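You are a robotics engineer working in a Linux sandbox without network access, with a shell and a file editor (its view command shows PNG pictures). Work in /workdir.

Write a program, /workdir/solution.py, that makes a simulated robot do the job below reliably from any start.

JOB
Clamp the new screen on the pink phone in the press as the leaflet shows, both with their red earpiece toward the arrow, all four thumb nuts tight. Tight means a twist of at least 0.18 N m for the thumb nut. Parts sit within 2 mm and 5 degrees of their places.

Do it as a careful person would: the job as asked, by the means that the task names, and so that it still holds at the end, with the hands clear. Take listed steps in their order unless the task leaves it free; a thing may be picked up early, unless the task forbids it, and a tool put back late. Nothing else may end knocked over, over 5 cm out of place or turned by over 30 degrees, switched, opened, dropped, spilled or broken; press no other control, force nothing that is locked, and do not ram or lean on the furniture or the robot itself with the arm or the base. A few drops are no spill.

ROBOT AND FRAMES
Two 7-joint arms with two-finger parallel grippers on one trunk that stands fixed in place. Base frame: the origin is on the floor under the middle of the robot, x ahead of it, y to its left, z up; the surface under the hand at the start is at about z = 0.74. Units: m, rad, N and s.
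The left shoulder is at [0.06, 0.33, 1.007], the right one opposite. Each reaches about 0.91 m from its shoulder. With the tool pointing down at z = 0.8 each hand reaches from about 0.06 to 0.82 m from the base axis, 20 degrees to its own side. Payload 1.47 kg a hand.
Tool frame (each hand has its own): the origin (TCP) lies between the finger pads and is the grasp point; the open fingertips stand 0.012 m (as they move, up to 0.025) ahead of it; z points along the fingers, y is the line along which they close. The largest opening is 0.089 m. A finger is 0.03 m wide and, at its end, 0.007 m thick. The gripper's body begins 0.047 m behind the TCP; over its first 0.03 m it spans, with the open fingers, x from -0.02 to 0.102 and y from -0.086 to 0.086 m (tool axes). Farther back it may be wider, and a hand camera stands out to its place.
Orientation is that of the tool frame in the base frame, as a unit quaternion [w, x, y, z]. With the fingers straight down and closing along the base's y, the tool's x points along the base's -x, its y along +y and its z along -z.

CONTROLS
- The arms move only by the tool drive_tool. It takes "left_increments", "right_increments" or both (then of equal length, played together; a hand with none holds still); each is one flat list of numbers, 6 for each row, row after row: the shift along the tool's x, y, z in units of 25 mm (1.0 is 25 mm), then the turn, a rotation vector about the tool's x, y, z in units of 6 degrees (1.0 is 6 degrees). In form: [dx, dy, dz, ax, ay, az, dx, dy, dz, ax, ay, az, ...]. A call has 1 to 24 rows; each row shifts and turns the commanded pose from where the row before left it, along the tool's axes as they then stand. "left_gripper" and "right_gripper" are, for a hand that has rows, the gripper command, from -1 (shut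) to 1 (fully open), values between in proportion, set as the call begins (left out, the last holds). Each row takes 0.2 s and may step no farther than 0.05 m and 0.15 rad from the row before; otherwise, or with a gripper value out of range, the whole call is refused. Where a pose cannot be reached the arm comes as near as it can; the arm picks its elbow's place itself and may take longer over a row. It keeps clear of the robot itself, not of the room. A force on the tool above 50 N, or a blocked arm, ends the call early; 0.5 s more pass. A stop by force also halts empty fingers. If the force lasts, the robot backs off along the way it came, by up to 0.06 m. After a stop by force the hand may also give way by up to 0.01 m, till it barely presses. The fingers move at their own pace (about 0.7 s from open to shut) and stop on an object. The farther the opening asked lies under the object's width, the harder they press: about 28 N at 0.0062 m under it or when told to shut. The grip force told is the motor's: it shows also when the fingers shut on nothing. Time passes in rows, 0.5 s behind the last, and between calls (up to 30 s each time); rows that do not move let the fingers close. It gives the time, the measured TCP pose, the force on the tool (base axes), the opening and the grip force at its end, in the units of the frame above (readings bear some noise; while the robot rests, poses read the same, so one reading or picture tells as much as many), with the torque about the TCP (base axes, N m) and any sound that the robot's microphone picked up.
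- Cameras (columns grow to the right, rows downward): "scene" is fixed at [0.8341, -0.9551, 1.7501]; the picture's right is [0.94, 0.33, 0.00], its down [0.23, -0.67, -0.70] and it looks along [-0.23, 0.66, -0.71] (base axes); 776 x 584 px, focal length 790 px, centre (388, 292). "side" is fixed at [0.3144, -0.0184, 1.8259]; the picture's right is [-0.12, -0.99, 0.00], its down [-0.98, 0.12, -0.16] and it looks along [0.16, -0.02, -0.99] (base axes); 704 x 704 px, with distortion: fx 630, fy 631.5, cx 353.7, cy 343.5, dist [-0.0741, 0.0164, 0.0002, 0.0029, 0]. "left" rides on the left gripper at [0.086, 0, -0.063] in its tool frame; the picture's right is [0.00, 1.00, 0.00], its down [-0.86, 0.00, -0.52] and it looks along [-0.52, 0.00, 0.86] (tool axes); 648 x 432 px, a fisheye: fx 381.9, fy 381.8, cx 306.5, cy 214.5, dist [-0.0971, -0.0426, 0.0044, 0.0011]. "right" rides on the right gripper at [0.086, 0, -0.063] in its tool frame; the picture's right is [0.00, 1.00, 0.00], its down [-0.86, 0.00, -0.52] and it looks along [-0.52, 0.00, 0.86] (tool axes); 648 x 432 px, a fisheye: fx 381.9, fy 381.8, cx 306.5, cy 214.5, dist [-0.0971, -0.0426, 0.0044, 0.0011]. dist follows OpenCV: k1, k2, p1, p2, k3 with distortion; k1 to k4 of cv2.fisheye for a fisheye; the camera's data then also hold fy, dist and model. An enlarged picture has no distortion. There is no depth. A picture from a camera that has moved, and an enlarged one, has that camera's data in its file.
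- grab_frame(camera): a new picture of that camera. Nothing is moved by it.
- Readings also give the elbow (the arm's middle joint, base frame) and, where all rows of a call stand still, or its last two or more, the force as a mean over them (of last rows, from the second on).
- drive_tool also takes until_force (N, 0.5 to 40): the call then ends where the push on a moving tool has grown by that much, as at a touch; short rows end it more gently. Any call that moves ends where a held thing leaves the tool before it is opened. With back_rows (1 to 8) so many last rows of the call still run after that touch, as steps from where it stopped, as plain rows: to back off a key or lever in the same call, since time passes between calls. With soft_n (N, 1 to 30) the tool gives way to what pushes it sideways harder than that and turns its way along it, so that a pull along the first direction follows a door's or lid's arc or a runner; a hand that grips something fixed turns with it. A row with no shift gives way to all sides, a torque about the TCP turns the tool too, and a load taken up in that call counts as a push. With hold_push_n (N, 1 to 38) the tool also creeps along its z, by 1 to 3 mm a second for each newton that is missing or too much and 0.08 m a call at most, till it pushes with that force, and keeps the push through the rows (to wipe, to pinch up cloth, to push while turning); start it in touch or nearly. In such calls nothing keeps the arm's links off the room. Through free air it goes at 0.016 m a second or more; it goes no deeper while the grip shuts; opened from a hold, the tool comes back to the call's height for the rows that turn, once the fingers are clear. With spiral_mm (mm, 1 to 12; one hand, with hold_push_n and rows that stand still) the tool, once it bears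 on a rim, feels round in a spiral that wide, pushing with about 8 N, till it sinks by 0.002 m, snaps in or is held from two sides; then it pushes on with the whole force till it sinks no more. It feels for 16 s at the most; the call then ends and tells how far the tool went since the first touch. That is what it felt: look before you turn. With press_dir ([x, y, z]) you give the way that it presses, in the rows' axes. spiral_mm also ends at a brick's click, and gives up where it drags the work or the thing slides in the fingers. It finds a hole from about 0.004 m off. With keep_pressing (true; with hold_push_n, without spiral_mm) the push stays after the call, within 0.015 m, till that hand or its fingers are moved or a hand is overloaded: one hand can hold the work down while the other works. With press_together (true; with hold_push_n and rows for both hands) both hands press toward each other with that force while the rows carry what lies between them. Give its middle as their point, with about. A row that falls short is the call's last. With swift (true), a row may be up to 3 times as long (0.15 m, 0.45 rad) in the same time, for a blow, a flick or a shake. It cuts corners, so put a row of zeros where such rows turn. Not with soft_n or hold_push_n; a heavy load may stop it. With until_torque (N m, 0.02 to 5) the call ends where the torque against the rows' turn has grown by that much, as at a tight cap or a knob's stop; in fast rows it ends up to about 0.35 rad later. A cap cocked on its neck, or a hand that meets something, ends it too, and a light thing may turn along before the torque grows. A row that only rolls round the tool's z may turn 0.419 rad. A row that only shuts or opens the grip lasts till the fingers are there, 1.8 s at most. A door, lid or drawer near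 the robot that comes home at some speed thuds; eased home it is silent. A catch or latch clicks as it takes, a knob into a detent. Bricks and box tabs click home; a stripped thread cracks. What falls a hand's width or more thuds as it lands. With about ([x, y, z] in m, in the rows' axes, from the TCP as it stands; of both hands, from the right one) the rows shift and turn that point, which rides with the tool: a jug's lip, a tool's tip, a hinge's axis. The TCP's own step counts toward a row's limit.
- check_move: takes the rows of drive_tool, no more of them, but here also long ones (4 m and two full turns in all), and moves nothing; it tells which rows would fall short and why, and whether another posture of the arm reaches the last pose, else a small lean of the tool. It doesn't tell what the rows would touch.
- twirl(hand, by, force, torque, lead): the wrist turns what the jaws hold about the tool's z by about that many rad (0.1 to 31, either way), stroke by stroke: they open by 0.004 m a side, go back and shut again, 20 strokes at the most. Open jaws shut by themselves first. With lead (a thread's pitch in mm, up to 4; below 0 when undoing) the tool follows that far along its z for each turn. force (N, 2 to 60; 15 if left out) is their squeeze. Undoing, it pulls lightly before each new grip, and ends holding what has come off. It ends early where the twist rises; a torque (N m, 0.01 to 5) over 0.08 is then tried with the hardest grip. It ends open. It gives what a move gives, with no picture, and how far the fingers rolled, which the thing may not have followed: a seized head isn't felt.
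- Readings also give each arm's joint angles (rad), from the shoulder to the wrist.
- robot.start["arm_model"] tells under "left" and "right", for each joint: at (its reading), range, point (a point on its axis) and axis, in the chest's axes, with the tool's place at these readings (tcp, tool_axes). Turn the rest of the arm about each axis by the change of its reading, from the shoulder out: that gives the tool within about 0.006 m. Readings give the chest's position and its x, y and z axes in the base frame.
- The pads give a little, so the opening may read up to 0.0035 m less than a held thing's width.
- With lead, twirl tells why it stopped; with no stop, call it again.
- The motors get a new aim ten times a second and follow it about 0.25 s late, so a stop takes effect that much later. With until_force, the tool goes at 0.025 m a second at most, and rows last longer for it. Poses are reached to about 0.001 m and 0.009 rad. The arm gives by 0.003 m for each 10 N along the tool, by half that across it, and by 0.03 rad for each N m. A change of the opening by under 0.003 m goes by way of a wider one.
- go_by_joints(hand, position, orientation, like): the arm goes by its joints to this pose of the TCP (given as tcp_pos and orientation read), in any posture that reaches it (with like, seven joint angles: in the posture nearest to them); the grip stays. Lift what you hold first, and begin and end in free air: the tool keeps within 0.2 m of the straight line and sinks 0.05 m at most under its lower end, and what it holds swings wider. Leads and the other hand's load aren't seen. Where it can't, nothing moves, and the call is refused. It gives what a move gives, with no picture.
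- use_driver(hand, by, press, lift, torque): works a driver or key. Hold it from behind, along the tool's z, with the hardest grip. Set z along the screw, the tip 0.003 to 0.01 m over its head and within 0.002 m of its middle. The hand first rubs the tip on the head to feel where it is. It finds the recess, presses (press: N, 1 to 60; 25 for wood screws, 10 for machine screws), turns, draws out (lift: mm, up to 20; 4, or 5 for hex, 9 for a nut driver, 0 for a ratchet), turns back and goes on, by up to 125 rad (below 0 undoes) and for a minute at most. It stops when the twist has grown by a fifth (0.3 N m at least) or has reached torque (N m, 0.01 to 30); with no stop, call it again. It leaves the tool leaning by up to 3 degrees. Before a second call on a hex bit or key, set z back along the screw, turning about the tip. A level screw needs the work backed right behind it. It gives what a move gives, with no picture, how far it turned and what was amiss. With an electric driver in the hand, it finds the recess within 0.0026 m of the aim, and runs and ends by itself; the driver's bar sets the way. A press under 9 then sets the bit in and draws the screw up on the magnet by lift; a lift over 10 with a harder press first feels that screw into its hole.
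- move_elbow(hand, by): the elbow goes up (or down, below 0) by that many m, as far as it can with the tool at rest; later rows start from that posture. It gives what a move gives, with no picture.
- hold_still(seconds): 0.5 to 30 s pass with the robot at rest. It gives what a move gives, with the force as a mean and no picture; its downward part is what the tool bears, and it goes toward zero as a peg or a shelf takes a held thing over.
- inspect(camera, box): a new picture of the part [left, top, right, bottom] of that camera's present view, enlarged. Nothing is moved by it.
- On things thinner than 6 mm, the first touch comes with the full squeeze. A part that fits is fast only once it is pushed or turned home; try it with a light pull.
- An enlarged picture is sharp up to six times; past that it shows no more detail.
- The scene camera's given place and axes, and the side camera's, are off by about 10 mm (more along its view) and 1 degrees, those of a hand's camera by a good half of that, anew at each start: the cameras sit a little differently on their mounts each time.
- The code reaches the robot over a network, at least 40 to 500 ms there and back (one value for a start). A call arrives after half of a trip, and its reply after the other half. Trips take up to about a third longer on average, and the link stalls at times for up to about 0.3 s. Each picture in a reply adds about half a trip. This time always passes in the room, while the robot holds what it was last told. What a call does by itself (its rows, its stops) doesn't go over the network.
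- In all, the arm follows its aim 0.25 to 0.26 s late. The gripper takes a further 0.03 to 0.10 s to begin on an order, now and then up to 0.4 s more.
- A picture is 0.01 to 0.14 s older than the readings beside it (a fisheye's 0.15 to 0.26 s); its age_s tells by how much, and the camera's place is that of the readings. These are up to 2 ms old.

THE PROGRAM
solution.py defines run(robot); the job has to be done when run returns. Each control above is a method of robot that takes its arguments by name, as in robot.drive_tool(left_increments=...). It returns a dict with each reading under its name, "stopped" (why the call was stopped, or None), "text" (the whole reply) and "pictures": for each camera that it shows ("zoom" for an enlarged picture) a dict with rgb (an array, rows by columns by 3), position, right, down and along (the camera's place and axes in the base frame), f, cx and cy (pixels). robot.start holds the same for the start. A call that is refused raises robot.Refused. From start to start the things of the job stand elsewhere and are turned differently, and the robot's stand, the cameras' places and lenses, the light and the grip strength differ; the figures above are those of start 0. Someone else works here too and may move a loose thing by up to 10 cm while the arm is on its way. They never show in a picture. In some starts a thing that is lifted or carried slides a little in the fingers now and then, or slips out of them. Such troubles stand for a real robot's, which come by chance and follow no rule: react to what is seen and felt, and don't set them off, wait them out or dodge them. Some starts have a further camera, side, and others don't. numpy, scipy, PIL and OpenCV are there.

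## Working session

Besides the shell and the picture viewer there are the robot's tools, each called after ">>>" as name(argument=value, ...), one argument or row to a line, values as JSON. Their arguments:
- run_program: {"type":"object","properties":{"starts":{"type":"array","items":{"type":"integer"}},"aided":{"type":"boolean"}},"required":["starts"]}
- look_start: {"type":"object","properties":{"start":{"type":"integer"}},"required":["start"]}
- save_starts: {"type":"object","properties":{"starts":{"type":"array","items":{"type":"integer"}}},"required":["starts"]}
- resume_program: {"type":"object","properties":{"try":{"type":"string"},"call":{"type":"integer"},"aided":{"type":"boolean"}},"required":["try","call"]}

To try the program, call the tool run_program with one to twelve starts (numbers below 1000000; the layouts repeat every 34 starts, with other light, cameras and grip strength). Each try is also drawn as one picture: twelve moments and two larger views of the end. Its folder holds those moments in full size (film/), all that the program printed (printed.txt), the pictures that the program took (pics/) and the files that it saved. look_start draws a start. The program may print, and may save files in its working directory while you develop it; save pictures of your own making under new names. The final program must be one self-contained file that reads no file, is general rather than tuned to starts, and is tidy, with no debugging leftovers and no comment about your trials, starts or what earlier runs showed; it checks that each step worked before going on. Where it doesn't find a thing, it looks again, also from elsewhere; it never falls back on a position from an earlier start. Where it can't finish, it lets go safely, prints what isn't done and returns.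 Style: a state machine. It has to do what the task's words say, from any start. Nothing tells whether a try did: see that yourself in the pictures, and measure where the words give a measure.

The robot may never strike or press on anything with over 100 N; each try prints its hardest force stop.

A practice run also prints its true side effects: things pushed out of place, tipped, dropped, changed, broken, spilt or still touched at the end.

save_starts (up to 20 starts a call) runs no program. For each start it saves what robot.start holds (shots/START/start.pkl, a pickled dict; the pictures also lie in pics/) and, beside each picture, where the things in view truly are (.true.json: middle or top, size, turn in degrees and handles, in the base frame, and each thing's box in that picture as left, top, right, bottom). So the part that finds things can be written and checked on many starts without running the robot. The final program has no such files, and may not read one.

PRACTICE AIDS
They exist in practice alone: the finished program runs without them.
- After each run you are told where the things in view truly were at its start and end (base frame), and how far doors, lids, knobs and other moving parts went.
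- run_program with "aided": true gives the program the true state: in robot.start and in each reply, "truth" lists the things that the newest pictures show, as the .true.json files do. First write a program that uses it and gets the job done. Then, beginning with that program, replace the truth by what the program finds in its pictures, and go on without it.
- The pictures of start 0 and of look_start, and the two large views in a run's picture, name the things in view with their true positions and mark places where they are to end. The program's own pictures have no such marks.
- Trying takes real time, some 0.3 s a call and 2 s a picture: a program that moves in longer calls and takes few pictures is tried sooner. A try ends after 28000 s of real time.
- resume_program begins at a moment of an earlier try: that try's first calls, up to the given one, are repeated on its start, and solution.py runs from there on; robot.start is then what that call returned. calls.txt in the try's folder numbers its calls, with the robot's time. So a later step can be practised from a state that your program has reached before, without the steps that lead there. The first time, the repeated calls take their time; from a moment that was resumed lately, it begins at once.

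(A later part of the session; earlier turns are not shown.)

```bash
cd /workdir; cat build.sh; cat src/a_sight.py
```

```text
#!/bin/sh
# build.sh [extra dev files...]: sol.py is the clean program; solution.py also gets the extras
cd /workdir && cat src/[a-z]_*.py > dev/sol.py
if [ "$1" != "none" ]; then cat dev/sol.py "$@" > solution.py; fi
"""Clamp a new screen on the pink phone in the press.

The hand cameras are calibrated on the press, then a state machine takes each part in turn:
find it, grasp it, measure how it sits in the fingers, seat it and look whether it is seated.
Poses are 4 x 4 matrices in the base frame; a part's origin is the middle of its underside.
"""
from dataclasses import dataclass, field
from enum import Enum, auto
from itertools import product

import cv2
import numpy as np
from numpy.linalg import inv, norm
from scipy.optimize import least_squares
from scipy.spatial.transform import Rotation

MM = 1e-3
DEG = np.pi / 180


# ---------------------------------------------------------------- geometry

def frame(place=(0, 0, 0), turn=(0, 0, 0)):
    """The pose with this origin and this rotation vector."""
    pose = np.eye(4)
    pose[:3, :3] = cv2.Rodrigues(np.array(turn, float))[0]
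    pose[:3, 3] = place
    return pose


def yawed(angle):
    return frame(turn=(0, 0, angle))


def raised(pose, height):
    return frame((0, 0, height)) @ pose


def apply(pose, points):
    return points @ pose[:3, :3].T + pose[:3, 3]


def turn_of(pose):
    return Rotation.from_matrix(pose[:3, :3]).as_rotvec()


def tilt_of(pose):
    """The angle between a pose's z axis and the vertical, up or down."""
    return np.arccos(min(1.0, abs(pose[2, 2])))


def distance(a, b):
    return norm(a[:3, 3] - b[:3, 3])


def at_height(flat, z):
    return np.concatenate([flat, np.full(flat.shape[:-1] + (1,), z)], -1)


def rounded(half_x, half_y, radius, x=0.0):
    """A rectangle with round corners, counterclockwise; given in mm, returned in m."""
    points = []
    for k, (sx, sy) in enumerate([(1, 1), (-1, 1), (-1, -1), (1, -1)]):
        for a in (k + np.linspace(0, 1, 7)) * np.pi / 2:
            points.append((x + sx * (half_x - radius) + radius * np.cos(a),
                           sy * (half_y - radius) + radius * np.sin(a)))
    return np.array(points) * MM


def strip(x0, x1, half_y):
    return rounded((x1 - x0) / 2, half_y, 0, (x0 + x1) / 2)


def disc(radius):
    return rounded(radius, radius, radius)


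def along_outline(polygon, spacing):
    """Evenly spaced points on a polygon, and its outward normals there."""
    steps = np.roll(polygon, -1, 0) - polygon
    lengths = norm(steps, axis=1)
    ends = np.cumsum(lengths)
    count = max(16, int(ends[-1] / spacing))
    places = (np.arange(count) + 0.5) * ends[-1] / count
    side = np.searchsorted(ends, places)
    heading = steps[side] / lengths[side, None]
    points = polygon[side] + heading * (places - ends[side] + lengths[side])[:, None]
    return points, heading[:, ::-1] * (1, -1)


# ---------------------------------------------------------------- the things of the job

MAT, LIGHT, GREEN, BLUE, GOLD, ROSE, PINK, RED, DARK, UNSEEN, ANY, SCARLET = range(12)
# log(red / green) and log(blue / green) of each colour, once balanced on the bench mat
TINTS = [(MAT, -0.24, -0.12), (LIGHT, 0.0, 0.0), (GREEN, -0.56, -0.31), (BLUE, -0.5, 0.6),
         (GOLD, 0.2, -0.9), (GOLD, 0.05, -0.5), (ROSE, 0.27, 0.08), (PINK, 0.65, 0.25),
         (RED, 1.0, -0.07), (RED, 0.55, -0.05)]
MAT_RGB = np.array([0.77, 1.0, 0.885], np.float32)
# Thin red and pink marks blur into paler ones; a large red mark does not.
ALIKE = {PINK: (ROSE, PINK, RED), RED: (ROSE, PINK, RED), SCARLET: (RED,)}
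AWAY, ALWAYS, FACING = -1, 0, 1


@dataclass(eq=False)
class Kind:
    """A prism with coloured marks on it, and how the fingers take it."""
    name: str
    outline: np.ndarray
    height: float
    colour: int
    sides: tuple                                # where its sides begin and end in a picture
    marks: list = field(default_factory=list)   # polygon, height, colour
    holes: list = field(default_factory=list)
    symmetry: int = 1                           # like turns about its axis; 0 if round
    width: float = 58 * MM                      # between the fingers
    levels: tuple = ()                          # fingertips over its underside: best, highest

    def __post_init__(self):
        low, high = self.sides
        rims = [(self.outline, high, self.colour, AWAY)]
        if low is not None:
            rims += [(self.outline, low, self.colour, FACING), (self.outline, high, ANY, FACING)]
        rims += [(polygon, z, colour, ALWAYS) for polygon, z, colour in self.marks
                 if z <= self.height]
        rims += [(polygon, self.height, DARK, ALWAYS) for polygon in self.holes]
        self.radius = norm(self.outline, axis=1).max()
        self.rim_points = []
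        for polygon, z, colour, when in rims:
            points, normals = along_outline(polygon, self.radius / 16)
            self.rim_points.append((at_height(points, z), at_height(normals, 0), colour, when))
        solids = [(self.outline, 0.0), (self.outline, self.height)]
        solids += [(polygon, z) for polygon, z, _ in self.marks if z > self.height]
        self.hull = np.vstack([at_height(along_outline(p, 6 * MM)[0], z) for p, z in solids])
        self.top = self.hull[:, 2].max()


# The press's studs in crosswise order, its guide pins, and their tops over its underside.
STUDS = np.array([(52, 44), (-52, -44), (52, -44), (-52, 44)]) * MM
PINS = np.array([(sx * x, sy * y) for x, y in [(62.35, 14), (36, 32.35)]
                 for sx, sy in product((1, -1), repeat=2)]) * MM
STUD_TOP, PIN_TOP = 50 * MM, 32 * MM
PITCH = 1 * MM

LAYER = rounded(58.85, 28.85, 8.3)
GREEN_PAD = Kind('green silicone pad', LAYER, 5 * MM, GREEN, (0.7 * MM, 4.7 * MM), symmetry=2,
                 levels=(0.7 * MM, 3 * MM))
PHONE = Kind('pink phone', LAYER, 8 * MM, PINK, (0.5 * MM, 7.3 * MM), levels=(1.5 * MM, 5 * MM),
             marks=[(strip(-53.3, -46.4, 19.85), 6.8 * MM, BLUE),
                    (strip(-43, 19, 22), 7.2 * MM, DARK),
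                    (strip(22.9, 52.85, 23.95), 6.8 * MM, GREEN)])
SCREEN = Kind('new screen', LAYER, 3 * MM, LIGHT, (0.3 * MM, 3 * MM), levels=(0.0, 1.5 * MM),
              marks=[(strip(-44.35, 44.35, 25.4), 3 * MM, DARK),
                     (strip(50.25, 52.6, 6.9), 3 * MM, RED)])
FOAM_PAD = Kind('yellow foam pad', rounded(58.7, 28.75, 8.3), 8 * MM, GOLD, (0.4 * MM, 7.8 * MM),
                symmetry=2, levels=(1.5 * MM, 5 * MM))
PLATE = Kind('pressure plate', strip(-66, 66, 56), 6 * MM, DARK, (0.0, 6 * MM), symmetry=2,
             marks=[(disc(13), 34 * MM, BLUE)], holes=[disc(3.6) + place for place in STUDS],
             width=26 * MM, levels=(20 * MM, 26 * MM))
NUT = Kind('thumb nut', disc(12.8), 15 * MM, GOLD, (4.5 * MM, 14.6 * MM), symmetry=0,
           holes=[disc(3.4)], width=25 * MM, levels=(3.5 * MM, 9.5 * MM))
PRESS = Kind('press', rounded(99.5, 61.6, 6), 12 * MM, LIGHT, (None, 12 * MM),
             marks=[(np.array([(76, -12), (94, 0), (76, 12)]) * MM, 12 * MM, SCARLET)])
STACK = [GREEN_PAD, PHONE, SCREEN, FOAM_PAD, PLATE]

LEAFLET_HALF_WIDTH, LEAFLET_DEPTH, LEAFLET_HEIGHT = 0.21, 0.193, 0.265
BOARD_HEIGHT = 6 * MM
BENCH_Z = 0.74

CELL = 2 * MM
GRID_ORIGIN = np.array([0.2, -0.6])
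GRID = np.stack(np.meshgrid(np.arange(420), np.arange(600)), -1) * CELL + GRID_ORIGIN


# ---------------------------------------------------------------- pictures

def picture_pose(picture):
    u, _, vt = np.linalg.svd(np.array([picture[k] for k in ('right', 'down', 'along')]).T)
    pose = frame(picture['position'])
    pose[:3, :3] = u @ vt
    return pose


class Camera:
    """A hand's camera: its stated mount, its calibrated mount and its white balance."""

    def __init__(self, picture, tool):
        self.stated = inv(tool) @ picture_pose(picture)
        self.mount = self.stated
        self.lens = {key: picture.get(key) for key in ('f', 'fy', 'cx', 'cy', 'model', 'dist')}
        self.size = np.array(picture['rgb'].shape[1::-1])
        pixels = picture['rgb'][::4, ::4].reshape(-1, 3).astype(np.float32)
        mat = pixels[(pixels[:, 1] > 1.1 * pixels[:, 0]) & (pixels[:, 1] > 1.03 * pixels[:, 2])]
        self.gains = MAT_RGB / np.median(mat if len(mat) else pixels, 0)


def to_pixels(lens, rays):
    """Project points given in a camera's own axes."""
    across = np.maximum(norm(rays[..., :2], axis=-1), 1e-9)
    if lens.get('model') == 'fisheye':
        angle = np.minimum(np.arctan2(across, rays[..., 2]), 1.2)
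        scale = angle * np.polyval([*lens['dist'][::-1], 1], angle ** 2) / across
    else:
        scale = 1 / np.maximum(rays[..., 2], 1e-3)
    focal = (lens['f'], lens.get('fy') or lens['f'])
    return rays[..., :2] * scale[..., None] * focal + (lens['cx'], lens['cy'])


def sample(image, pixels, method=cv2.INTER_LINEAR, outside=0):
    flat = pixels.reshape(len(pixels), -1, 2).astype(np.float32)
    values = cv2.remap(image, flat, None, method, borderValue=outside)
    return values.reshape(pixels.shape[:-1] + image.shape[2:])


def looks(labels, colour):
    return np.isin(labels, ALIKE.get(colour, colour))


class View:
    """One picture of a hand's camera, with each pixel sorted into a colour."""

    def __init__(self, picture, camera, tool_place, opening):
        self.lens, self.camera, self.opening = picture, camera, opening
        self.tool = picture_pose(picture) @ inv(camera.stated)
        self.tool[:3, 3] = tool_place
        self.rgb = cv2.GaussianBlur(picture['rgb'].astype(np.float32), (0, 0), 0.7) * camera.gains
        self.brightness = self.rgb.max(2)
        logs = np.log(self.rgb + 0.05)
        red, blue = logs[..., 0] - logs[..., 1], logs[..., 2] - logs[..., 1]
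        nearest = np.argmin([(red - r) ** 2 + (blue - b) ** 2 for _, r, b in TINTS], 0)
        self.labels = np.array([colour for colour, _, _ in TINTS], np.uint8)[nearest]
        self.labels[self.brightness < np.where(self.labels == LIGHT, 0.6, 0.22)] = DARK

    @property
    def pose(self):
        return self.tool @ self.camera.mount

    def project(self, points):
        return to_pixels(self.lens, apply(inv(self.pose), points))

    def behind_fingers(self, points):
        """Whether the fingers may stand between the camera and these points."""
        eye = self.camera.mount[:3, 3]
        rays = apply(inv(self.tool), points) - eye
        hidden = np.zeros(points.shape[:-1], bool)
        for x in (0.02, 0.0, -0.02):
            share = (x - eye[0]) / np.minimum(rays[..., 0], -1e-6)
            side = np.abs(eye[1] + share * rays[..., 1]) - self.opening / 2
            z = eye[2] + share * rays[..., 2]
            hidden |= (z < 0.036) & (side > -0.008) & (side < 0.024 + 1.5 * np.maximum(-z, 0))
        return hidden

    def colours(self, points):
        """The colour seen at each point; the fingers and the lens's black rim count as unseen."""
        labels = sample(self.labels, self.project(points), cv2.INTER_NEAREST, UNSEEN)
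        rays = apply(inv(self.pose), points)
        off_axis = np.arctan2(norm(rays[..., :2], axis=-1), rays[..., 2])
        doubtful = (labels == DARK) & (self.behind_fingers(points) | (off_axis > 0.8))
        labels[doubtful | (off_axis > 1.0)] = UNSEEN
        return labels

    def likeness(self, colour):
        """An image that falls by about one at an edge where this colour ends."""
        if colour == DARK:
            return -np.log(self.brightness + 0.05) / 0.6
        return looks(self.labels, colour).astype(np.float32)


# ---------------------------------------------------------------- finding things

def pattern(kind):
    """A kind's patches as seen from above: polygon, polygons cut out, colour, whether it is so."""
    marks = [polygon for polygon, _, _ in kind.marks]
    half = np.abs(kind.outline).max(0)
    patches = [(kind.outline, marks, kind.colour, True)]
    patches += [(polygon, [], colour, True) for polygon, _, colour in kind.marks]
    if kind is not SCREEN:
        inner, outer = (kind.outline * (1 + gap * MM / half) for gap in (4, 14))
        patches.append((outer, [inner], kind.colour, False))
    return patches


def match_pattern(patches, labels, yaws):
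    """For each cell of a colour map, how well the pattern fits there at best, and at which yaw."""
    seen = (labels != UNSEEN).astype(np.float32)
    best, best_yaw = np.zeros_like(seen), np.zeros_like(seen)
    for yaw in yaws:
        turn = yawed(yaw)[:2, :2]
        size = np.abs(np.vstack([p[0] for p in patches]) @ turn.T).max(0) // CELL + 2
        score = 0
        for polygon, cuts, colour, wanted in patches:
            kernel = np.zeros((2 * size[::-1] + 1).astype(int), np.float32)
            for shape, value in [(polygon, 1)] + [(cut, 0) for cut in cuts]:
                corners = np.round((shape @ turn.T / CELL + size) * 16).astype(np.int32)
                cv2.fillPoly(kernel, [corners], value, shift=4)
            hits = (looks(labels, colour) == wanted) * seen
            if kernel.sum() < 150 and kernel.size > 1500:       # a small mark is easily missed
                hits = cv2.dilate(hits, np.ones((5, 5), np.uint8))
            kernel /= kernel.sum()
            share, visible = (cv2.filter2D(m, -1, kernel, borderType=cv2.BORDER_CONSTANT)
                              for m in (hits, seen))
            score = score + np.minimum(share / np.maximum(visible, 0.6), 1) / len(patches)
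        best_yaw[score > best] = yaw
        best = np.maximum(best, score)
    return best, best_yaw


def search(kind, view, z, allowed):
    """Rough poses at which a view may show this kind with its underside near z, best first."""
    labels = view.colours(at_height(GRID, z + kind.height))
    labels[~allowed] = UNSEEN
    telling = kind.marks[0][2] if kind in (PRESS, PLATE, SCREEN) else kind.colour
    rows, columns = np.nonzero(looks(labels, telling))
    if len(rows) < 8:
        return []
    pad = int(2 * kind.radius / CELL) + 8
    part = np.s_[max(0, rows.min() - pad):rows.max() + pad,
                 max(0, columns.min() - pad):columns.max() + pad]
    yaws = np.arange(0, 360 / kind.symmetry, 10) * DEG if kind.symmetry else [0.0]
    score, yaw = match_pattern(pattern(kind), labels[part], yaws)
    found = []
    while score.max() > 0.68 and len(found) < 6:
        cell = np.unravel_index(score.argmax(), score.shape)
        place = GRID[part][cell]
        found.append((float(score[cell]), frame((*place, z), (0, 0, yaw[cell]))))
        score[norm(GRID[part] - place, axis=-1) < max(0.8 * kind.radius, 0.02)] = 0
    return found


def find_edges(kind, pose, view, reach):
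    """Seek the kind's edges within reach of where the pose puts them.

    Returns the model points found, their pixels, the picture's normals scaled to m a pixel,
    and how many points should be in sight.
    """
    eye = view.pose[:3, 3]
    found, in_sight = [], 0
    for local, normals, colour, when in kind.rim_points:
        points, outward = apply(pose, local), normals @ pose[:3, :3].T
        pixels = view.project(points)
        keep = (when * ((eye - points) * outward).sum(1) >= 0)
        keep &= ((pixels > 4) & (pixels < np.array(view.rgb.shape[1::-1]) - 5)).all(1)
        if kind is not PLATE and keep.any():
            keep &= np.any([view.colours(points + side * MM * outward) != UNSEEN
                            for side in (-2, 2)], 0)
        if not keep.any():
            continue
        local, points, outward, pixels = local[keep], points[keep], outward[keep], pixels[keep]
        in_sight += len(local)
        tangent = view.project(points + 0.1 * MM * np.cross(pose[:3, 2], outward)) - pixels
        tangent /= norm(tangent, axis=1, keepdims=True) + 1e-12
        normal = tangent[:, ::-1] * (1, -1)
        shift = view.project(points + 0.1 * MM * outward) - pixels
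        normal *= np.sign((normal * shift).sum(1, keepdims=True))
        pixel_size = norm(points - eye, axis=1) / view.lens['f']
        span = max(2.0, reach / np.median(pixel_size))
        offsets = np.arange(-span - 4, span + 4.1, 0.5)
        lines = (pixels[:, None, None] + offsets[:, None, None] * normal[:, None, None]
                 + np.array([-1.0, 0, 1])[:, None] * tangent[:, None, None])
        profile = sample(view.rgb, lines).mean(2)
        step = norm(profile[:, 9:-5] - profile[:, 5:-9], axis=-1)
        left, middle, right = step[:, :-2], step[:, 1:-1], step[:, 2:]
        merit = middle * (middle >= left) * (middle >= right)
        if colour != ANY:
            like = cv2.blur(sample(view.likeness(colour), lines).mean(2), (5, 1))
            merit *= np.clip(like[:, 3:-13] - like[:, 13:-3], 0, 1)
        merit *= 1 - 0.5 * (offsets[8:-8] / span) ** 2
        rows, peak = np.arange(len(local)), merit.argmax(1)
        a, b, c = left[rows, peak], middle[rows, peak], right[rows, peak]
        offset = offsets[8:-8][peak] + 0.25 * (a - c) / np.minimum(a - 2 * b + c, -1e-6)
        good = merit[rows, peak] > 0.02
        found.append(np.c_[local, pixels + offset[:, None] * normal,
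                           normal * pixel_size[:, None]][good])
    table = np.vstack(found) if found else np.zeros((0, 7))
    return table[:, :3], table[:, 3:5], table[:, 5:], in_sight


def misfit(pose, view, edges):
    """How far, in m, each edge point lies from where the pose puts it."""
    local, pixels, normals, _ = edges
    return ((view.project(apply(pose, local)) - pixels) * normals).sum(1)


def fit(kind, guess, view, reach=8 * MM, rise=10 * MM, tip=10 * DEG):
    """Fit a pose to the edges in a view; rise and tip tell how far off the guess may be.

    Returns the pose and the share of its edges that the view confirms.
    """
    doubt = np.array([0.03, 0.03, rise, tip, tip, 0.3])
    pixel_size = distance(guess, view.pose) / view.lens['f']
    pose, nudges = guess, [frame(d[:3], d[3:]) for d in np.eye(6) * 1e-5]
    for span in np.geomspace(reach, max(0.8 * MM, 2 * pixel_size), 7):
        edges = find_edges(kind, pose, view, span)
        if len(edges[0]) < 12:
            return guess, 0.0
        spread = max(span / 5, 0.5 * pixel_size)
        for _ in range(3):
            error = misfit(pose, view, edges)
            slopes = np.array([misfit(pose @ n, view, edges) - error for n in nudges]).T / 1e-5
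            weight = 25 / len(error) / (spread ** 2 + error ** 2)
            drift = inv(guess) @ pose
            change = -np.linalg.solve(
                slopes.T * weight @ slopes + np.diag(doubt ** -2),
                slopes.T * weight @ error + np.r_[drift[:3, 3], turn_of(drift)] / doubt ** 2)
            pose = pose @ frame(change[:3], change[3:])
    near = misfit(pose, view, edges) / max(0.35 * MM, 1.2 * pixel_size)
    return pose, np.exp(-near ** 2 / 2).sum() / max(edges[3], 24)


def fit_closely(kind, guess, view):
    """The best of many fits, since one fit may settle on the wrong one of two close edges."""
    best = max((fit(kind, guess, view, reach) for reach in (7 * MM, 2.5 * MM)), key=share_of)
    for _ in range(2):
        pose, share = best
        ray = (view.pose[:3, 3] - pose[:3, 3]) / distance(view.pose, pose)
        nudges = [(ray * 3 * MM, (0, 0, 0)), ((0, 0, 0), (4 * DEG, 0, 0)),
                  ((0, 0, 0), (0, 3 * DEG, 0)), ((0, 0, 2 * MM), (0, 0, 0))]
        for (shift, turn), sign in product(nudges, (1, -1)):
            start = frame(sign * np.array(shift)) @ pose @ frame(turn=sign * np.array(turn))
            best = max(best, fit(kind, start, view, 1.8 * MM), key=share_of)
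        if best[1] < share + 0.03:
            break
    return best


def share_of(result):
    return result[1]


def calibrate(views, press):
    """Adjust the cameras' mounts and the press's pose to its edges in all these views.

    Returns the press's pose and the median misfit.
    """
    cameras = list({id(view.camera): view.camera for view in views}.values())
    sightings = []
    for view in views:
        pose, share = fit(PRESS, press, view, 14 * MM, 20 * MM, 3 * DEG)
        if share > 0.6:
            sightings.append((view, find_edges(PRESS, pose, view, 0.8 * MM)))
    if any(sum(view.camera is camera for view, _ in sightings) < 3 for camera in cameras):
        return press, np.inf

    def set_up(x):
        for camera, change in zip(cameras, x[4:].reshape(-1, 6)):
            camera.mount = camera.stated @ frame(change[:3], change[3:])
        return press @ frame(x[:3], (0, 0, x[3]))

    def errors(x):
        pose = set_up(x)
        return np.concatenate([misfit(pose, view, edges) for view, edges in sightings] + [x / 50])

    x = np.zeros(4 + 6 * len(cameras))
    for spread in (5 * MM, 0.5 * MM, 0.12 * MM):
        x = least_squares(errors, x, loss='cauchy', f_scale=spread, x_scale=MM).x
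    return set_up(x), np.median(np.abs(errors(x)))
```

```bash
cd /workdir; cat src/b_bench.py src/c_arm.py
```

```text
# ---------------------------------------------------------------- the bench as a height map

COLOUR_HEIGHTS = np.array([0, 6, 21, 50, 26, 13, 21, 21, 24, 30]) * MM


def inside(polygon, margin=0.0):
    """The cells of the grid that lie within a margin of the convex hull of some points."""
    cells = np.zeros(GRID.shape[:2], np.uint8)
    corners = np.round((polygon[:, :2] - GRID_ORIGIN) / CELL * 16).astype(np.int32)
    cv2.fillConvexPoly(cells, cv2.convexHull(corners), 1, shift=4)
    return grown(cells, margin) > 0


def grown(image, margin):
    size = 2 * int(round(margin / CELL)) + 1
    return cv2.dilate(image, cv2.getStructuringElement(cv2.MORPH_ELLIPSE, (size, size)))


def look_up(image, points):
    cells = np.round((points[..., :2] - GRID_ORIGIN) / CELL).astype(int)
    return image[np.clip(cells[..., 1], 0, image.shape[0] - 1),
                 np.clip(cells[..., 0], 0, image.shape[1] - 1)]


class Bench:
    """What lies where on the bench: a colour map, and the press and leaflet as solids."""

    def __init__(self):
        self.z = BENCH_Z
        self.labels = np.full(GRID.shape[:2], UNSEEN, np.uint8)
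        self.detail = np.zeros(GRID.shape[:2])
        self.press = None
        self.leaflet = None     # origin in the middle of its front edge, x toward its back
        self.fitted = []        # kind and pose of each part that is in the press

    def take_in(self, view, ageing=0.6):
        """Copy a view's colours into the map wherever it shows the bench well enough."""
        points = at_height(GRID, self.z + BOARD_HEIGHT)
        labels = cv2.medianBlur(view.colours(points), 3)
        rays = view.pose[:3, 3] - points
        detail = rays[..., 2] / (rays ** 2).sum(-1)
        self.detail *= ageing
        better = (labels != UNSEEN) & (detail > self.detail)
        self.labels[better], self.detail[better] = labels[better], detail[better]

    def covered_by(self, kind, pose, view):
        """The cells that a thing stands on, or hides in a view (without one: in any view)."""
        points = apply(pose, kind.hull)
        if view is None:
            return inside(points, 3 * MM + kind.top)
        eye = view.pose[:3, 3]
        stretch = (eye[2] - self.z - BOARD_HEIGHT) / (eye[2] - points[:, 2:])
        return inside(np.vstack([points, eye + (points - eye) * stretch]), 3 * MM)

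    def find_leaflet(self):
        """Find the leaflet: a long straight edge with the mat before it and print behind it."""
        half = LEAFLET_HALF_WIDTH / MM
        patches = [(strip(6, 18, half - 4), [], LIGHT, True),
                   (strip(18, 150, half - 4), [], MAT, False),
                   (strip(-12, -2, half), [], MAT, True),
                   (strip(-2, 10, half + 20), [strip(-9, 19, half + 6)], MAT, True)]
        score, yaw = match_pattern(patches, self.labels, np.arange(-30, 31, 2) * DEG)
        cell = np.unravel_index(score.argmax(), score.shape)
        if score[cell] > 0.75:
            self.leaflet = frame((*GRID[cell], self.z), (0, 0, yaw[cell]))
        return score[cell]

    def leaflet_corners(self):
        return apply(self.leaflet, np.array([
            (x, side * LEAFLET_HALF_WIDTH, z) for side in (1, -1)
            for x, z in [(0, 0), (LEAFLET_DEPTH, 0), (LEAFLET_DEPTH, LEAFLET_HEIGHT)]]))

    def in_sight(self, view):
        """The cells of the work area that the leaflet does not hide in a view."""
        corners, eye = self.leaflet_corners(), view.pose[:3, 3]
        drop = np.maximum(eye[2] - corners[:, 2:], 0.1 * (eye[2] - self.z))
        shadow = eye + (corners - eye) * (eye[2] - self.z) / drop
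        near = np.abs(GRID[..., 1] - self.press[1, 3]) < 0.62
        return near & ~inside(np.vstack([corners, shadow]))

    def heights(self, without=None):
        """The top of everything on the bench, leaving out the colours of some cells."""
        heights = COLOUR_HEIGHTS[self.labels]
        if without is not None:
            heights[without] = 0
        base = apply(self.press, PRESS.hull)
        heights[inside(base, 4 * MM)] = 0
        heights[inside(base, 1 * MM)] = PRESS.height
        solids = [apply(pose, at_height(kind.outline, kind.height)) for kind, pose in self.fitted]
        solids += [apply(pose, at_height(polygon, z)) for kind, pose in self.fitted
                   for polygon, z, _ in kind.marks if z > kind.height]
        solids += [apply(self.press, at_height(disc(3) + place, top))
                   for places, top in ((PINS, PIN_TOP), (STUDS, STUD_TOP)) for place in places]
        for points in solids:
            cells = inside(points)
            heights[cells] = np.maximum(heights[cells], points[:, 2].max() - self.z)
        x, y, _ = np.moveaxis(apply(inv(self.leaflet), at_height(GRID, self.z)), -1, 0)
        under = (x > 0) & (x < LEAFLET_DEPTH + 0.02) & (np.abs(y) < LEAFLET_HALF_WIDTH + 0.005)
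        heights[under] = (x[under] + 0.005) * LEAFLET_HEIGHT / LEAFLET_DEPTH
        return (heights + self.z).astype(np.float32)


# ---------------------------------------------------------------- an arm

DOWN = np.diag([-1.0, 1.0, -1.0, 1.0])      # the fingers straight down, at yaw zero
WRIST_BACK, WRIST_ASIDE = 0.2467, 0.076     # from the TCP to the middle of the wrist
REACH = 0.646                               # from the shoulder to the middle of the wrist
WRIST_TURNS = (35 * DEG, 325 * DEG)         # the tool's yaw against the arm, clear of the stops
FULL_OPENING = 0.0889
HALF_FINGER = 15 * MM


class Trouble(Exception):
    """A step did not go as planned."""


def fingertip(opening):
    """How far the fingertips stand ahead of the TCP; they swing forward as they close."""
    return np.sqrt(0.055 ** 2 - (opening / 2 - 0.0089) ** 2) - 0.0298


def finger_points(opening):
    tip, half = fingertip(opening), opening / 2
    return np.array([(x, side * (half + out * MM), tip - back * MM) for side in (1, -1)
                     for x in np.linspace(-HALF_FINGER, HALF_FINGER, 7)
                     for out, back in [(0, 0), (3.5, 0), (7, 0), (0, 12), (9, 12), (11, 25)]])


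def body_points(opening):
    """Points on the finger links, the camera, the gripper's body and the wrist."""
    tip, half = fingertip(opening), opening / 2
    points = [(x, side * (half + out), tip - back) for side in (1, -1) for x in (-0.015, 0.015)
              for out, back in [(0.025, 0.04), (0.042, 0.055), (0.042, 0.07)]]
    points += list(product((0.04, 0.07, 0.104), (-0.022, 0.022), (-0.047, -0.1)))
    points += [(radius * np.cos(a), 1.15 * radius * np.sin(a), z) for a in np.arange(12) * 30 * DEG
               for radius, z in [(0.04, -0.08), (0.045, -0.13), (0.05, -0.19), (0.055, -0.26)]]
    return np.array(points)


def split(tool):
    """A tool pose as its place, its lean from the vertical and its yaw."""
    axis = np.cross((0, 0, -1), tool[:3, 2])
    lean = axis * np.arctan2(norm(axis), -tool[2, 2]) / max(norm(axis), 1e-9)
    upright = frame(turn=-lean) @ tool @ DOWN
    return tool[:3, 3], lean, np.arctan2(upright[1, 0], upright[0, 0])


def joined(place, lean, yaw):
    return frame(place, lean) @ yawed(yaw) @ DOWN


def backed(tool, length):
    return tool @ frame((0, 0, -length))


class Arm:
    def __init__(self, robot, hand):
        self.robot, self.hand, self.reading = robot, hand, robot.start
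        self.side = 1 if hand == 'left' else -1
        self.shoulder = np.add(robot.start['chest position'],
                               robot.start['arm_model'][hand]['point'][0])
        self.camera = Camera(robot.start['pictures'][hand], self.tool)
        self.load = None        # the kind in the fingers
        self.hold = None        # its pose in the tool's frame

    def read(self, name):
        return self.reading[f'{self.hand}_{name}']

    @property
    def tool(self):
        w, x, y, z = self.read('orientation')
        return frame(self.read('tcp_pos'), Rotation.from_quat((x, y, z, w)).as_rotvec())

    @property
    def opening(self):
        return self.read('opening')

    def stretch(self, tool):
        """The distance from the shoulder to the wrist that a tool pose takes."""
        x, y, z = apply(inv(backed(tool, WRIST_BACK)), self.shoulder)
        return np.hypot(z, np.hypot(x, y) - WRIST_ASIDE)

    def bearing(self, tool):
        x, y, _ = backed(tool, WRIST_BACK)[:3, 3] - self.shoulder
        return np.arctan2(y, x)

    def wrist_turn(self, tool):
        return self.side * (split(tool)[2] - self.bearing(tool)) % (2 * np.pi)

    def reaches(self, tool, spare=0.0):
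        return (0.25 < self.stretch(tool) <= REACH - spare
                and WRIST_TURNS[0] < self.wrist_turn(tool) < WRIST_TURNS[1])

    def drawn_in(self, tool):
        """The pose, shifted toward the shoulder as far as the arm's reach demands."""
        inward = -np.array([np.cos(self.bearing(tool)), np.sin(self.bearing(tool)), 0])
        for _ in range(150):
            if self.stretch(tool) <= REACH:
                break
            tool = frame(inward * 2 * MM) @ tool
        return tool

    def sweep(self, start, goal):
        """The poses from start to goal, with the wrist turning the way that avoids its stops."""
        now = self.read('joint angles')[6] + np.pi
        turn = now + (self.wrist_turn(start) - now + np.pi) % (2 * np.pi) - np.pi
        (place, lean, yaw), (place_to, lean_to, _) = split(start), split(goal)
        yaw_to = (yaw + self.side * (self.wrist_turn(goal) - turn)
                  + self.bearing(goal) - self.bearing(start))
        count = int(max(distance(start, goal) / 0.03,
                        (abs(yaw_to - yaw) + norm(lean_to - lean)) / 0.12)) + 1
        return [self.drawn_in(joined(place + (place_to - place) * t, lean + (lean_to - lean) * t,
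                                     yaw + (yaw_to - yaw) * t))
                for t in np.linspace(0, 1, count + 1)]

    def follow(self, poses, step=0.04, **options):
        """Drive through the poses; returns whether a touch that was asked for ended the move."""
        rows, last = [], self.tool
        for pose in poses:
            move = inv(last) @ pose
            count = int(max(norm(move[:3, 3]) / step, norm(turn_of(move)) / 0.14)) + 1
            turn = turn_of(move) / count
            rows += [np.r_[frame(turn=-k * turn)[:3, :3] @ move[:3, 3] / count / 0.025,
                           turn / (6 * DEG)] for k in range(count)]
            last = pose
        for first in range(0, len(rows), 24):
            options[f'{self.hand}_increments'] = np.ravel(rows[first:first + 24]).tolist()
            self.reading = self.robot.drive_tool(**options)
            if self.load and self.opening < self.load.width - 8 * MM:
                name, self.load = self.load.name, None
                raise Trouble(f'the {name} has left the fingers')
            if self.reading['stopped']:
                if {'until_force', 'hold_push_n'} & set(options):
                    return True
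                raise Trouble(f"the {self.hand} arm stopped: {self.reading['stopped']}")
        return False

    def settle(self, goal, within=0.4 * MM, **options):
        """Close in on a pose by the readings; returns whether a touch came first."""
        for attempt in range(10):
            miss = inv(self.tool) @ goal
            shift, turn = miss[:3, 3], turn_of(miss)
            if norm(shift * (1, 1, 0.6)) < within and norm(turn) < 15 * within:
                break
            gain = 0.75 if attempt else 1.0
            if self.follow([self.tool @ frame(gain * shift, gain * turn)], **options):
                return True
        if distance(self.tool, goal) > 3 * MM + within:
            raise Trouble(f'the {self.hand} arm falls short of its aim')
        return False

    def open_to(self, opening):
        command = float(np.clip(2 * opening / FULL_OPENING - 1, -1, 1))
        self.load = None
        self.reading = self.robot.drive_tool(**{f'{self.hand}_increments': [0.0] * 6,
                                                f'{self.hand}_gripper': command})

    def view_of(self, picture):
        return View(picture, self.camera, self.read('tcp_pos'), self.opening)

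    def look(self):
        self.reading = self.robot.hold_still(seconds=0.5)
        return self.view_of(self.robot.grab_frame(camera=self.hand)['pictures'][self.hand])

    def look_closely(self, kind, pose, margin):
        """An enlarged view of a thing that is expected at a pose."""
        self.reading = self.robot.hold_still(seconds=0.5)
        rays = apply(inv(self.tool @ self.camera.mount) @ pose, kind.hull)
        pixels = to_pixels(self.camera.lens, rays)
        pad = margin * self.camera.lens['f'] / norm(rays, axis=1).mean()
        size = self.camera.size
        half = np.minimum(np.ptp(pixels, axis=0).max() / 2 + pad, size / 2)
        middle = np.clip((pixels.min(0) + pixels.max(0)) / 2, half, size - half)
        box = [int(v) for v in (*(middle - half), *(middle + half))]
        return self.view_of(self.robot.inspect(camera=self.hand, box=box)['pictures']['zoom'])
```

```bash
cd /workdir; cat src/d_plan.py
```

```text
# ---------------------------------------------------------------- planning

HOVER = 0.07            # from where a thing is looked at before it is grasped
FINGER_ROOM = 7 * MM    # between each open finger and the thing


class Obstacles:
    """The bench's heights, widened for the fingers, for the hand's body and for travel."""

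    def __init__(self, heights):
        self.close, self.wide, self.far = (grown(heights, m * MM) for m in (2, 8, 18))

    def finger_gap(self, tool, opening):
        points = apply(tool, finger_points(opening))
        return (points[:, 2] - look_up(self.close, points)).min()

    def body_is_clear(self, tool, opening):
        points = apply(tool, body_points(opening))
        return (points[:, 2] - look_up(self.wide, points)).min() > 5 * MM

    def way_is_clear(self, poses, points):
        swept = np.vstack([apply(pose, points) for pose in poses])
        return (swept[:, 2] - look_up(self.far, swept)).min() > 12 * MM


def outline_of(arm):
    """Points on the hand and on what it holds, in the tool's frame."""
    points = [finger_points(arm.opening), body_points(arm.opening)]
    if arm.load:
        points.append(apply(arm.hold, arm.load.hull))
    return np.vstack(points)


def route(arm, goal, obstacles):
    """The lowest clear way to a pose: up, across and down."""
    start, points = arm.tool, outline_of(arm)
    for z in min(start[2, 3], goal[2, 3]) + np.arange(0, 0.4, 0.01):
        across = arm.sweep(*(arm.drawn_in(raised(end, max(0, z - end[2, 3])))
                             for end in (start, goal)))
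        between = [(a + b) / 2 for a, b in zip(across, across[1:])]
        if obstacles.way_is_clear(across + between, points):
            return across + [goal]
    raise Trouble('there is no clear way')


def viewpoints(arm, target, obstacles, count):
    """Tool poses that look at a point from directions as unlike as the arm can reach."""
    points, options = np.vstack([finger_points(FULL_OPENING), body_points(FULL_OPENING)]), []
    for yaw, pitch, roll in product(range(0, 360, 20), (-10, 10, 30), (-18, 0, 18)):
        turned = yawed(yaw * DEG) @ DOWN @ frame(turn=(roll * DEG, pitch * DEG, 0))
        camera = turned @ arm.camera.mount
        for length in (0.22, 0.27, 0.32):
            tool = frame(target - camera[:3, 3] - length * camera[:3, 2]) @ turned
            if arm.reaches(tool, 0.015) and obstacles.way_is_clear([raised(tool, -0.02)], points):
                options.append((np.r_[2 * tool[2, :2], tool[:2, 0]], length, tool))
                break
    chosen = []
    while options and len(chosen) < count:
        chosen.append(max(options, key=lambda option: min(
            [norm(option[0] - other[0]) for other in chosen] + [2]) - 4 * option[1]))
        options = [option for option in options if option is not chosen[-1]]
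    return sorted((tool for _, _, tool in chosen), key=arm.wrist_turn)


def plan_seating(arm, kind, hold, seats, obstacles):
    """The seat, and the tool's pose for it, that suit this arm and hold best; None if none does."""
    tool_in_part = inv(hold)
    if kind is NUT and (tilt_of(hold) > 4 * DEG or norm(hold[:2, 3]) > 2 * MM):
        return None     # a nut has to lie on the axis that the wrist turns about
    options = []
    for seat in seats:
        tool = seat @ tool_in_part
        turn = abs(arm.wrist_turn(tool) - np.pi)
        if not arm.reaches(raised(tool, 0.015)) or (kind is NUT and turn > 50 * DEG):
            continue
        if (obstacles.finger_gap(tool, kind.width + FINGER_ROOM) > -2 * MM
                and obstacles.body_is_clear(tool, kind.width + FINGER_ROOM)):
            # Far studs go first, while it is still open which arm brings the next nut.
            options.append((turn - 20 * arm.stretch(tool) * (kind is NUT), seat, tool))
    return min(options, key=lambda option: option[0])[1:] if options else None


def grips(kind):
    """Ways to take a kind: cost, the fingertips' frame at its underside, their lowest level."""
    slack = 8 * MM if kind.symmetry == 0 or kind is PLATE else 30 * MM
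    if kind not in (NUT, PLATE):
        yaws, leans = (0, 180), (0,)
    else:
        yaws, leans = range(0, 360, 15), range(-50, 51, 10)
    for yaw, lean in product(yaws, leans):
        for shift in (np.sign(lean) * 9 * MM,) if lean else np.linspace(-slack, slack, 5):
            tips = (yawed(yaw * DEG) @ DOWN @ frame(turn=(0, lean * DEG, 0))
                    @ frame((shift, 0, 0)))
            corner = (HALF_FINGER - abs(shift)) * np.sin(abs(lean) * DEG)
            lowest = max(kind.levels[0], corner + 1.5 * MM) if lean else kind.levels[0]
            yield abs(lean) / 12 + 2 * abs(shift) / slack, tips, lowest


def plan_grasp(arms, kind, pose, seats, obstacles, failed):
    """The best arm and tool pose to take a thing with, avoiding grasps that have failed."""
    wide, best = kind.width + 2 * FINGER_ROOM, (np.inf, None, None)
    for cost, tips, lowest in sorted(grips(kind), key=lambda grip: grip[0]):
        if cost > best[0]:
            break
        tool = backed(pose @ raised(tips, lowest), fingertip(kind.width))
        able = [arm for arm in arms if arm.reaches(tool) and arm.reaches(backed(tool, HOVER / 3))]
        if not able or tilt_of(tool) > 55 * DEG:
            continue
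        gap = min(obstacles.finger_gap(tool, opening)
                  for opening in (wide, wide - FINGER_ROOM, kind.width))
        level = lowest + max(0.0, 0.5 * MM - gap) / pose[2, 2] if pose[2, 2] > 0.5 else lowest
        if level > kind.levels[1] or (pose[2, 2] <= 0.5 and gap < 0):
            continue
        tool = raised(tool, max(0.0, 0.5 * MM - gap))
        way = [backed(tool, back) for back in np.linspace(0, HOVER, 6)]
        if not all(obstacles.body_is_clear(step, wide) and obstacles.finger_gap(step, wide) > 0
                   for step in way):
            continue
        cost += 4 * (level - kind.levels[0]) / (kind.levels[1] - kind.levels[0])
        for arm in able:
            total = (cost + 0.5 * abs(arm.wrist_turn(tool) - np.pi)
                     + 40 * max(0.0, arm.stretch(tool) - 0.6)
                     + min(1.0, norm(turn_of(inv(arm.tool) @ tool)) + 5 * distance(arm.tool, tool)))
            total += sum(6 for hand, other in failed if hand is arm and distance(other, tool) < 0.02
                         and norm(turn_of(inv(other) @ tool)) < 25 * DEG)
            if total < best[0]:
                total += 0 if plan_seating(arm, kind, inv(tool) @ pose, seats, obstacles) else 5
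                best = min(best, (total, arm, tool), key=lambda plan: plan[0])
    if best[1] is None:
        raise Trouble(f'the {kind.name} lies where no grasp fits')
    return best[1:]


def plan_setting_aside(arm, arms, bench, obstacles):
    """A pose on the bare mat for what the arm holds, within easy reach of both arms."""
    room = cv2.distanceTransform((bench.heights() < bench.z + MM).astype(np.uint8),
                                 cv2.DIST_L2, 5)[::5, ::5] * CELL
    for margin in (0.04, 0.025, 0.01):
        places = GRID[::5, ::5][room > arm.load.radius + margin]
        for place in sorted(places, key=lambda p: norm(p - arm.tool[:2, 3])):
            if max(norm(place - other.shoulder[:2]) for other in arms) > 0.66:
                continue
            for yaw in sorted(range(-180, 180, 20), key=abs):
                pose = frame((*place, bench.z), turn_of(bench.press)) @ yawed(yaw * DEG)
                tool = pose @ inv(arm.hold)
                if (arm.reaches(tool, 0.02) and abs(arm.wrist_turn(tool) - np.pi) < 120 * DEG
                        and obstacles.body_is_clear(tool, arm.opening)):
                    return pose
    raise Trouble(f'there is no free place for the {arm.load.name}')
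```

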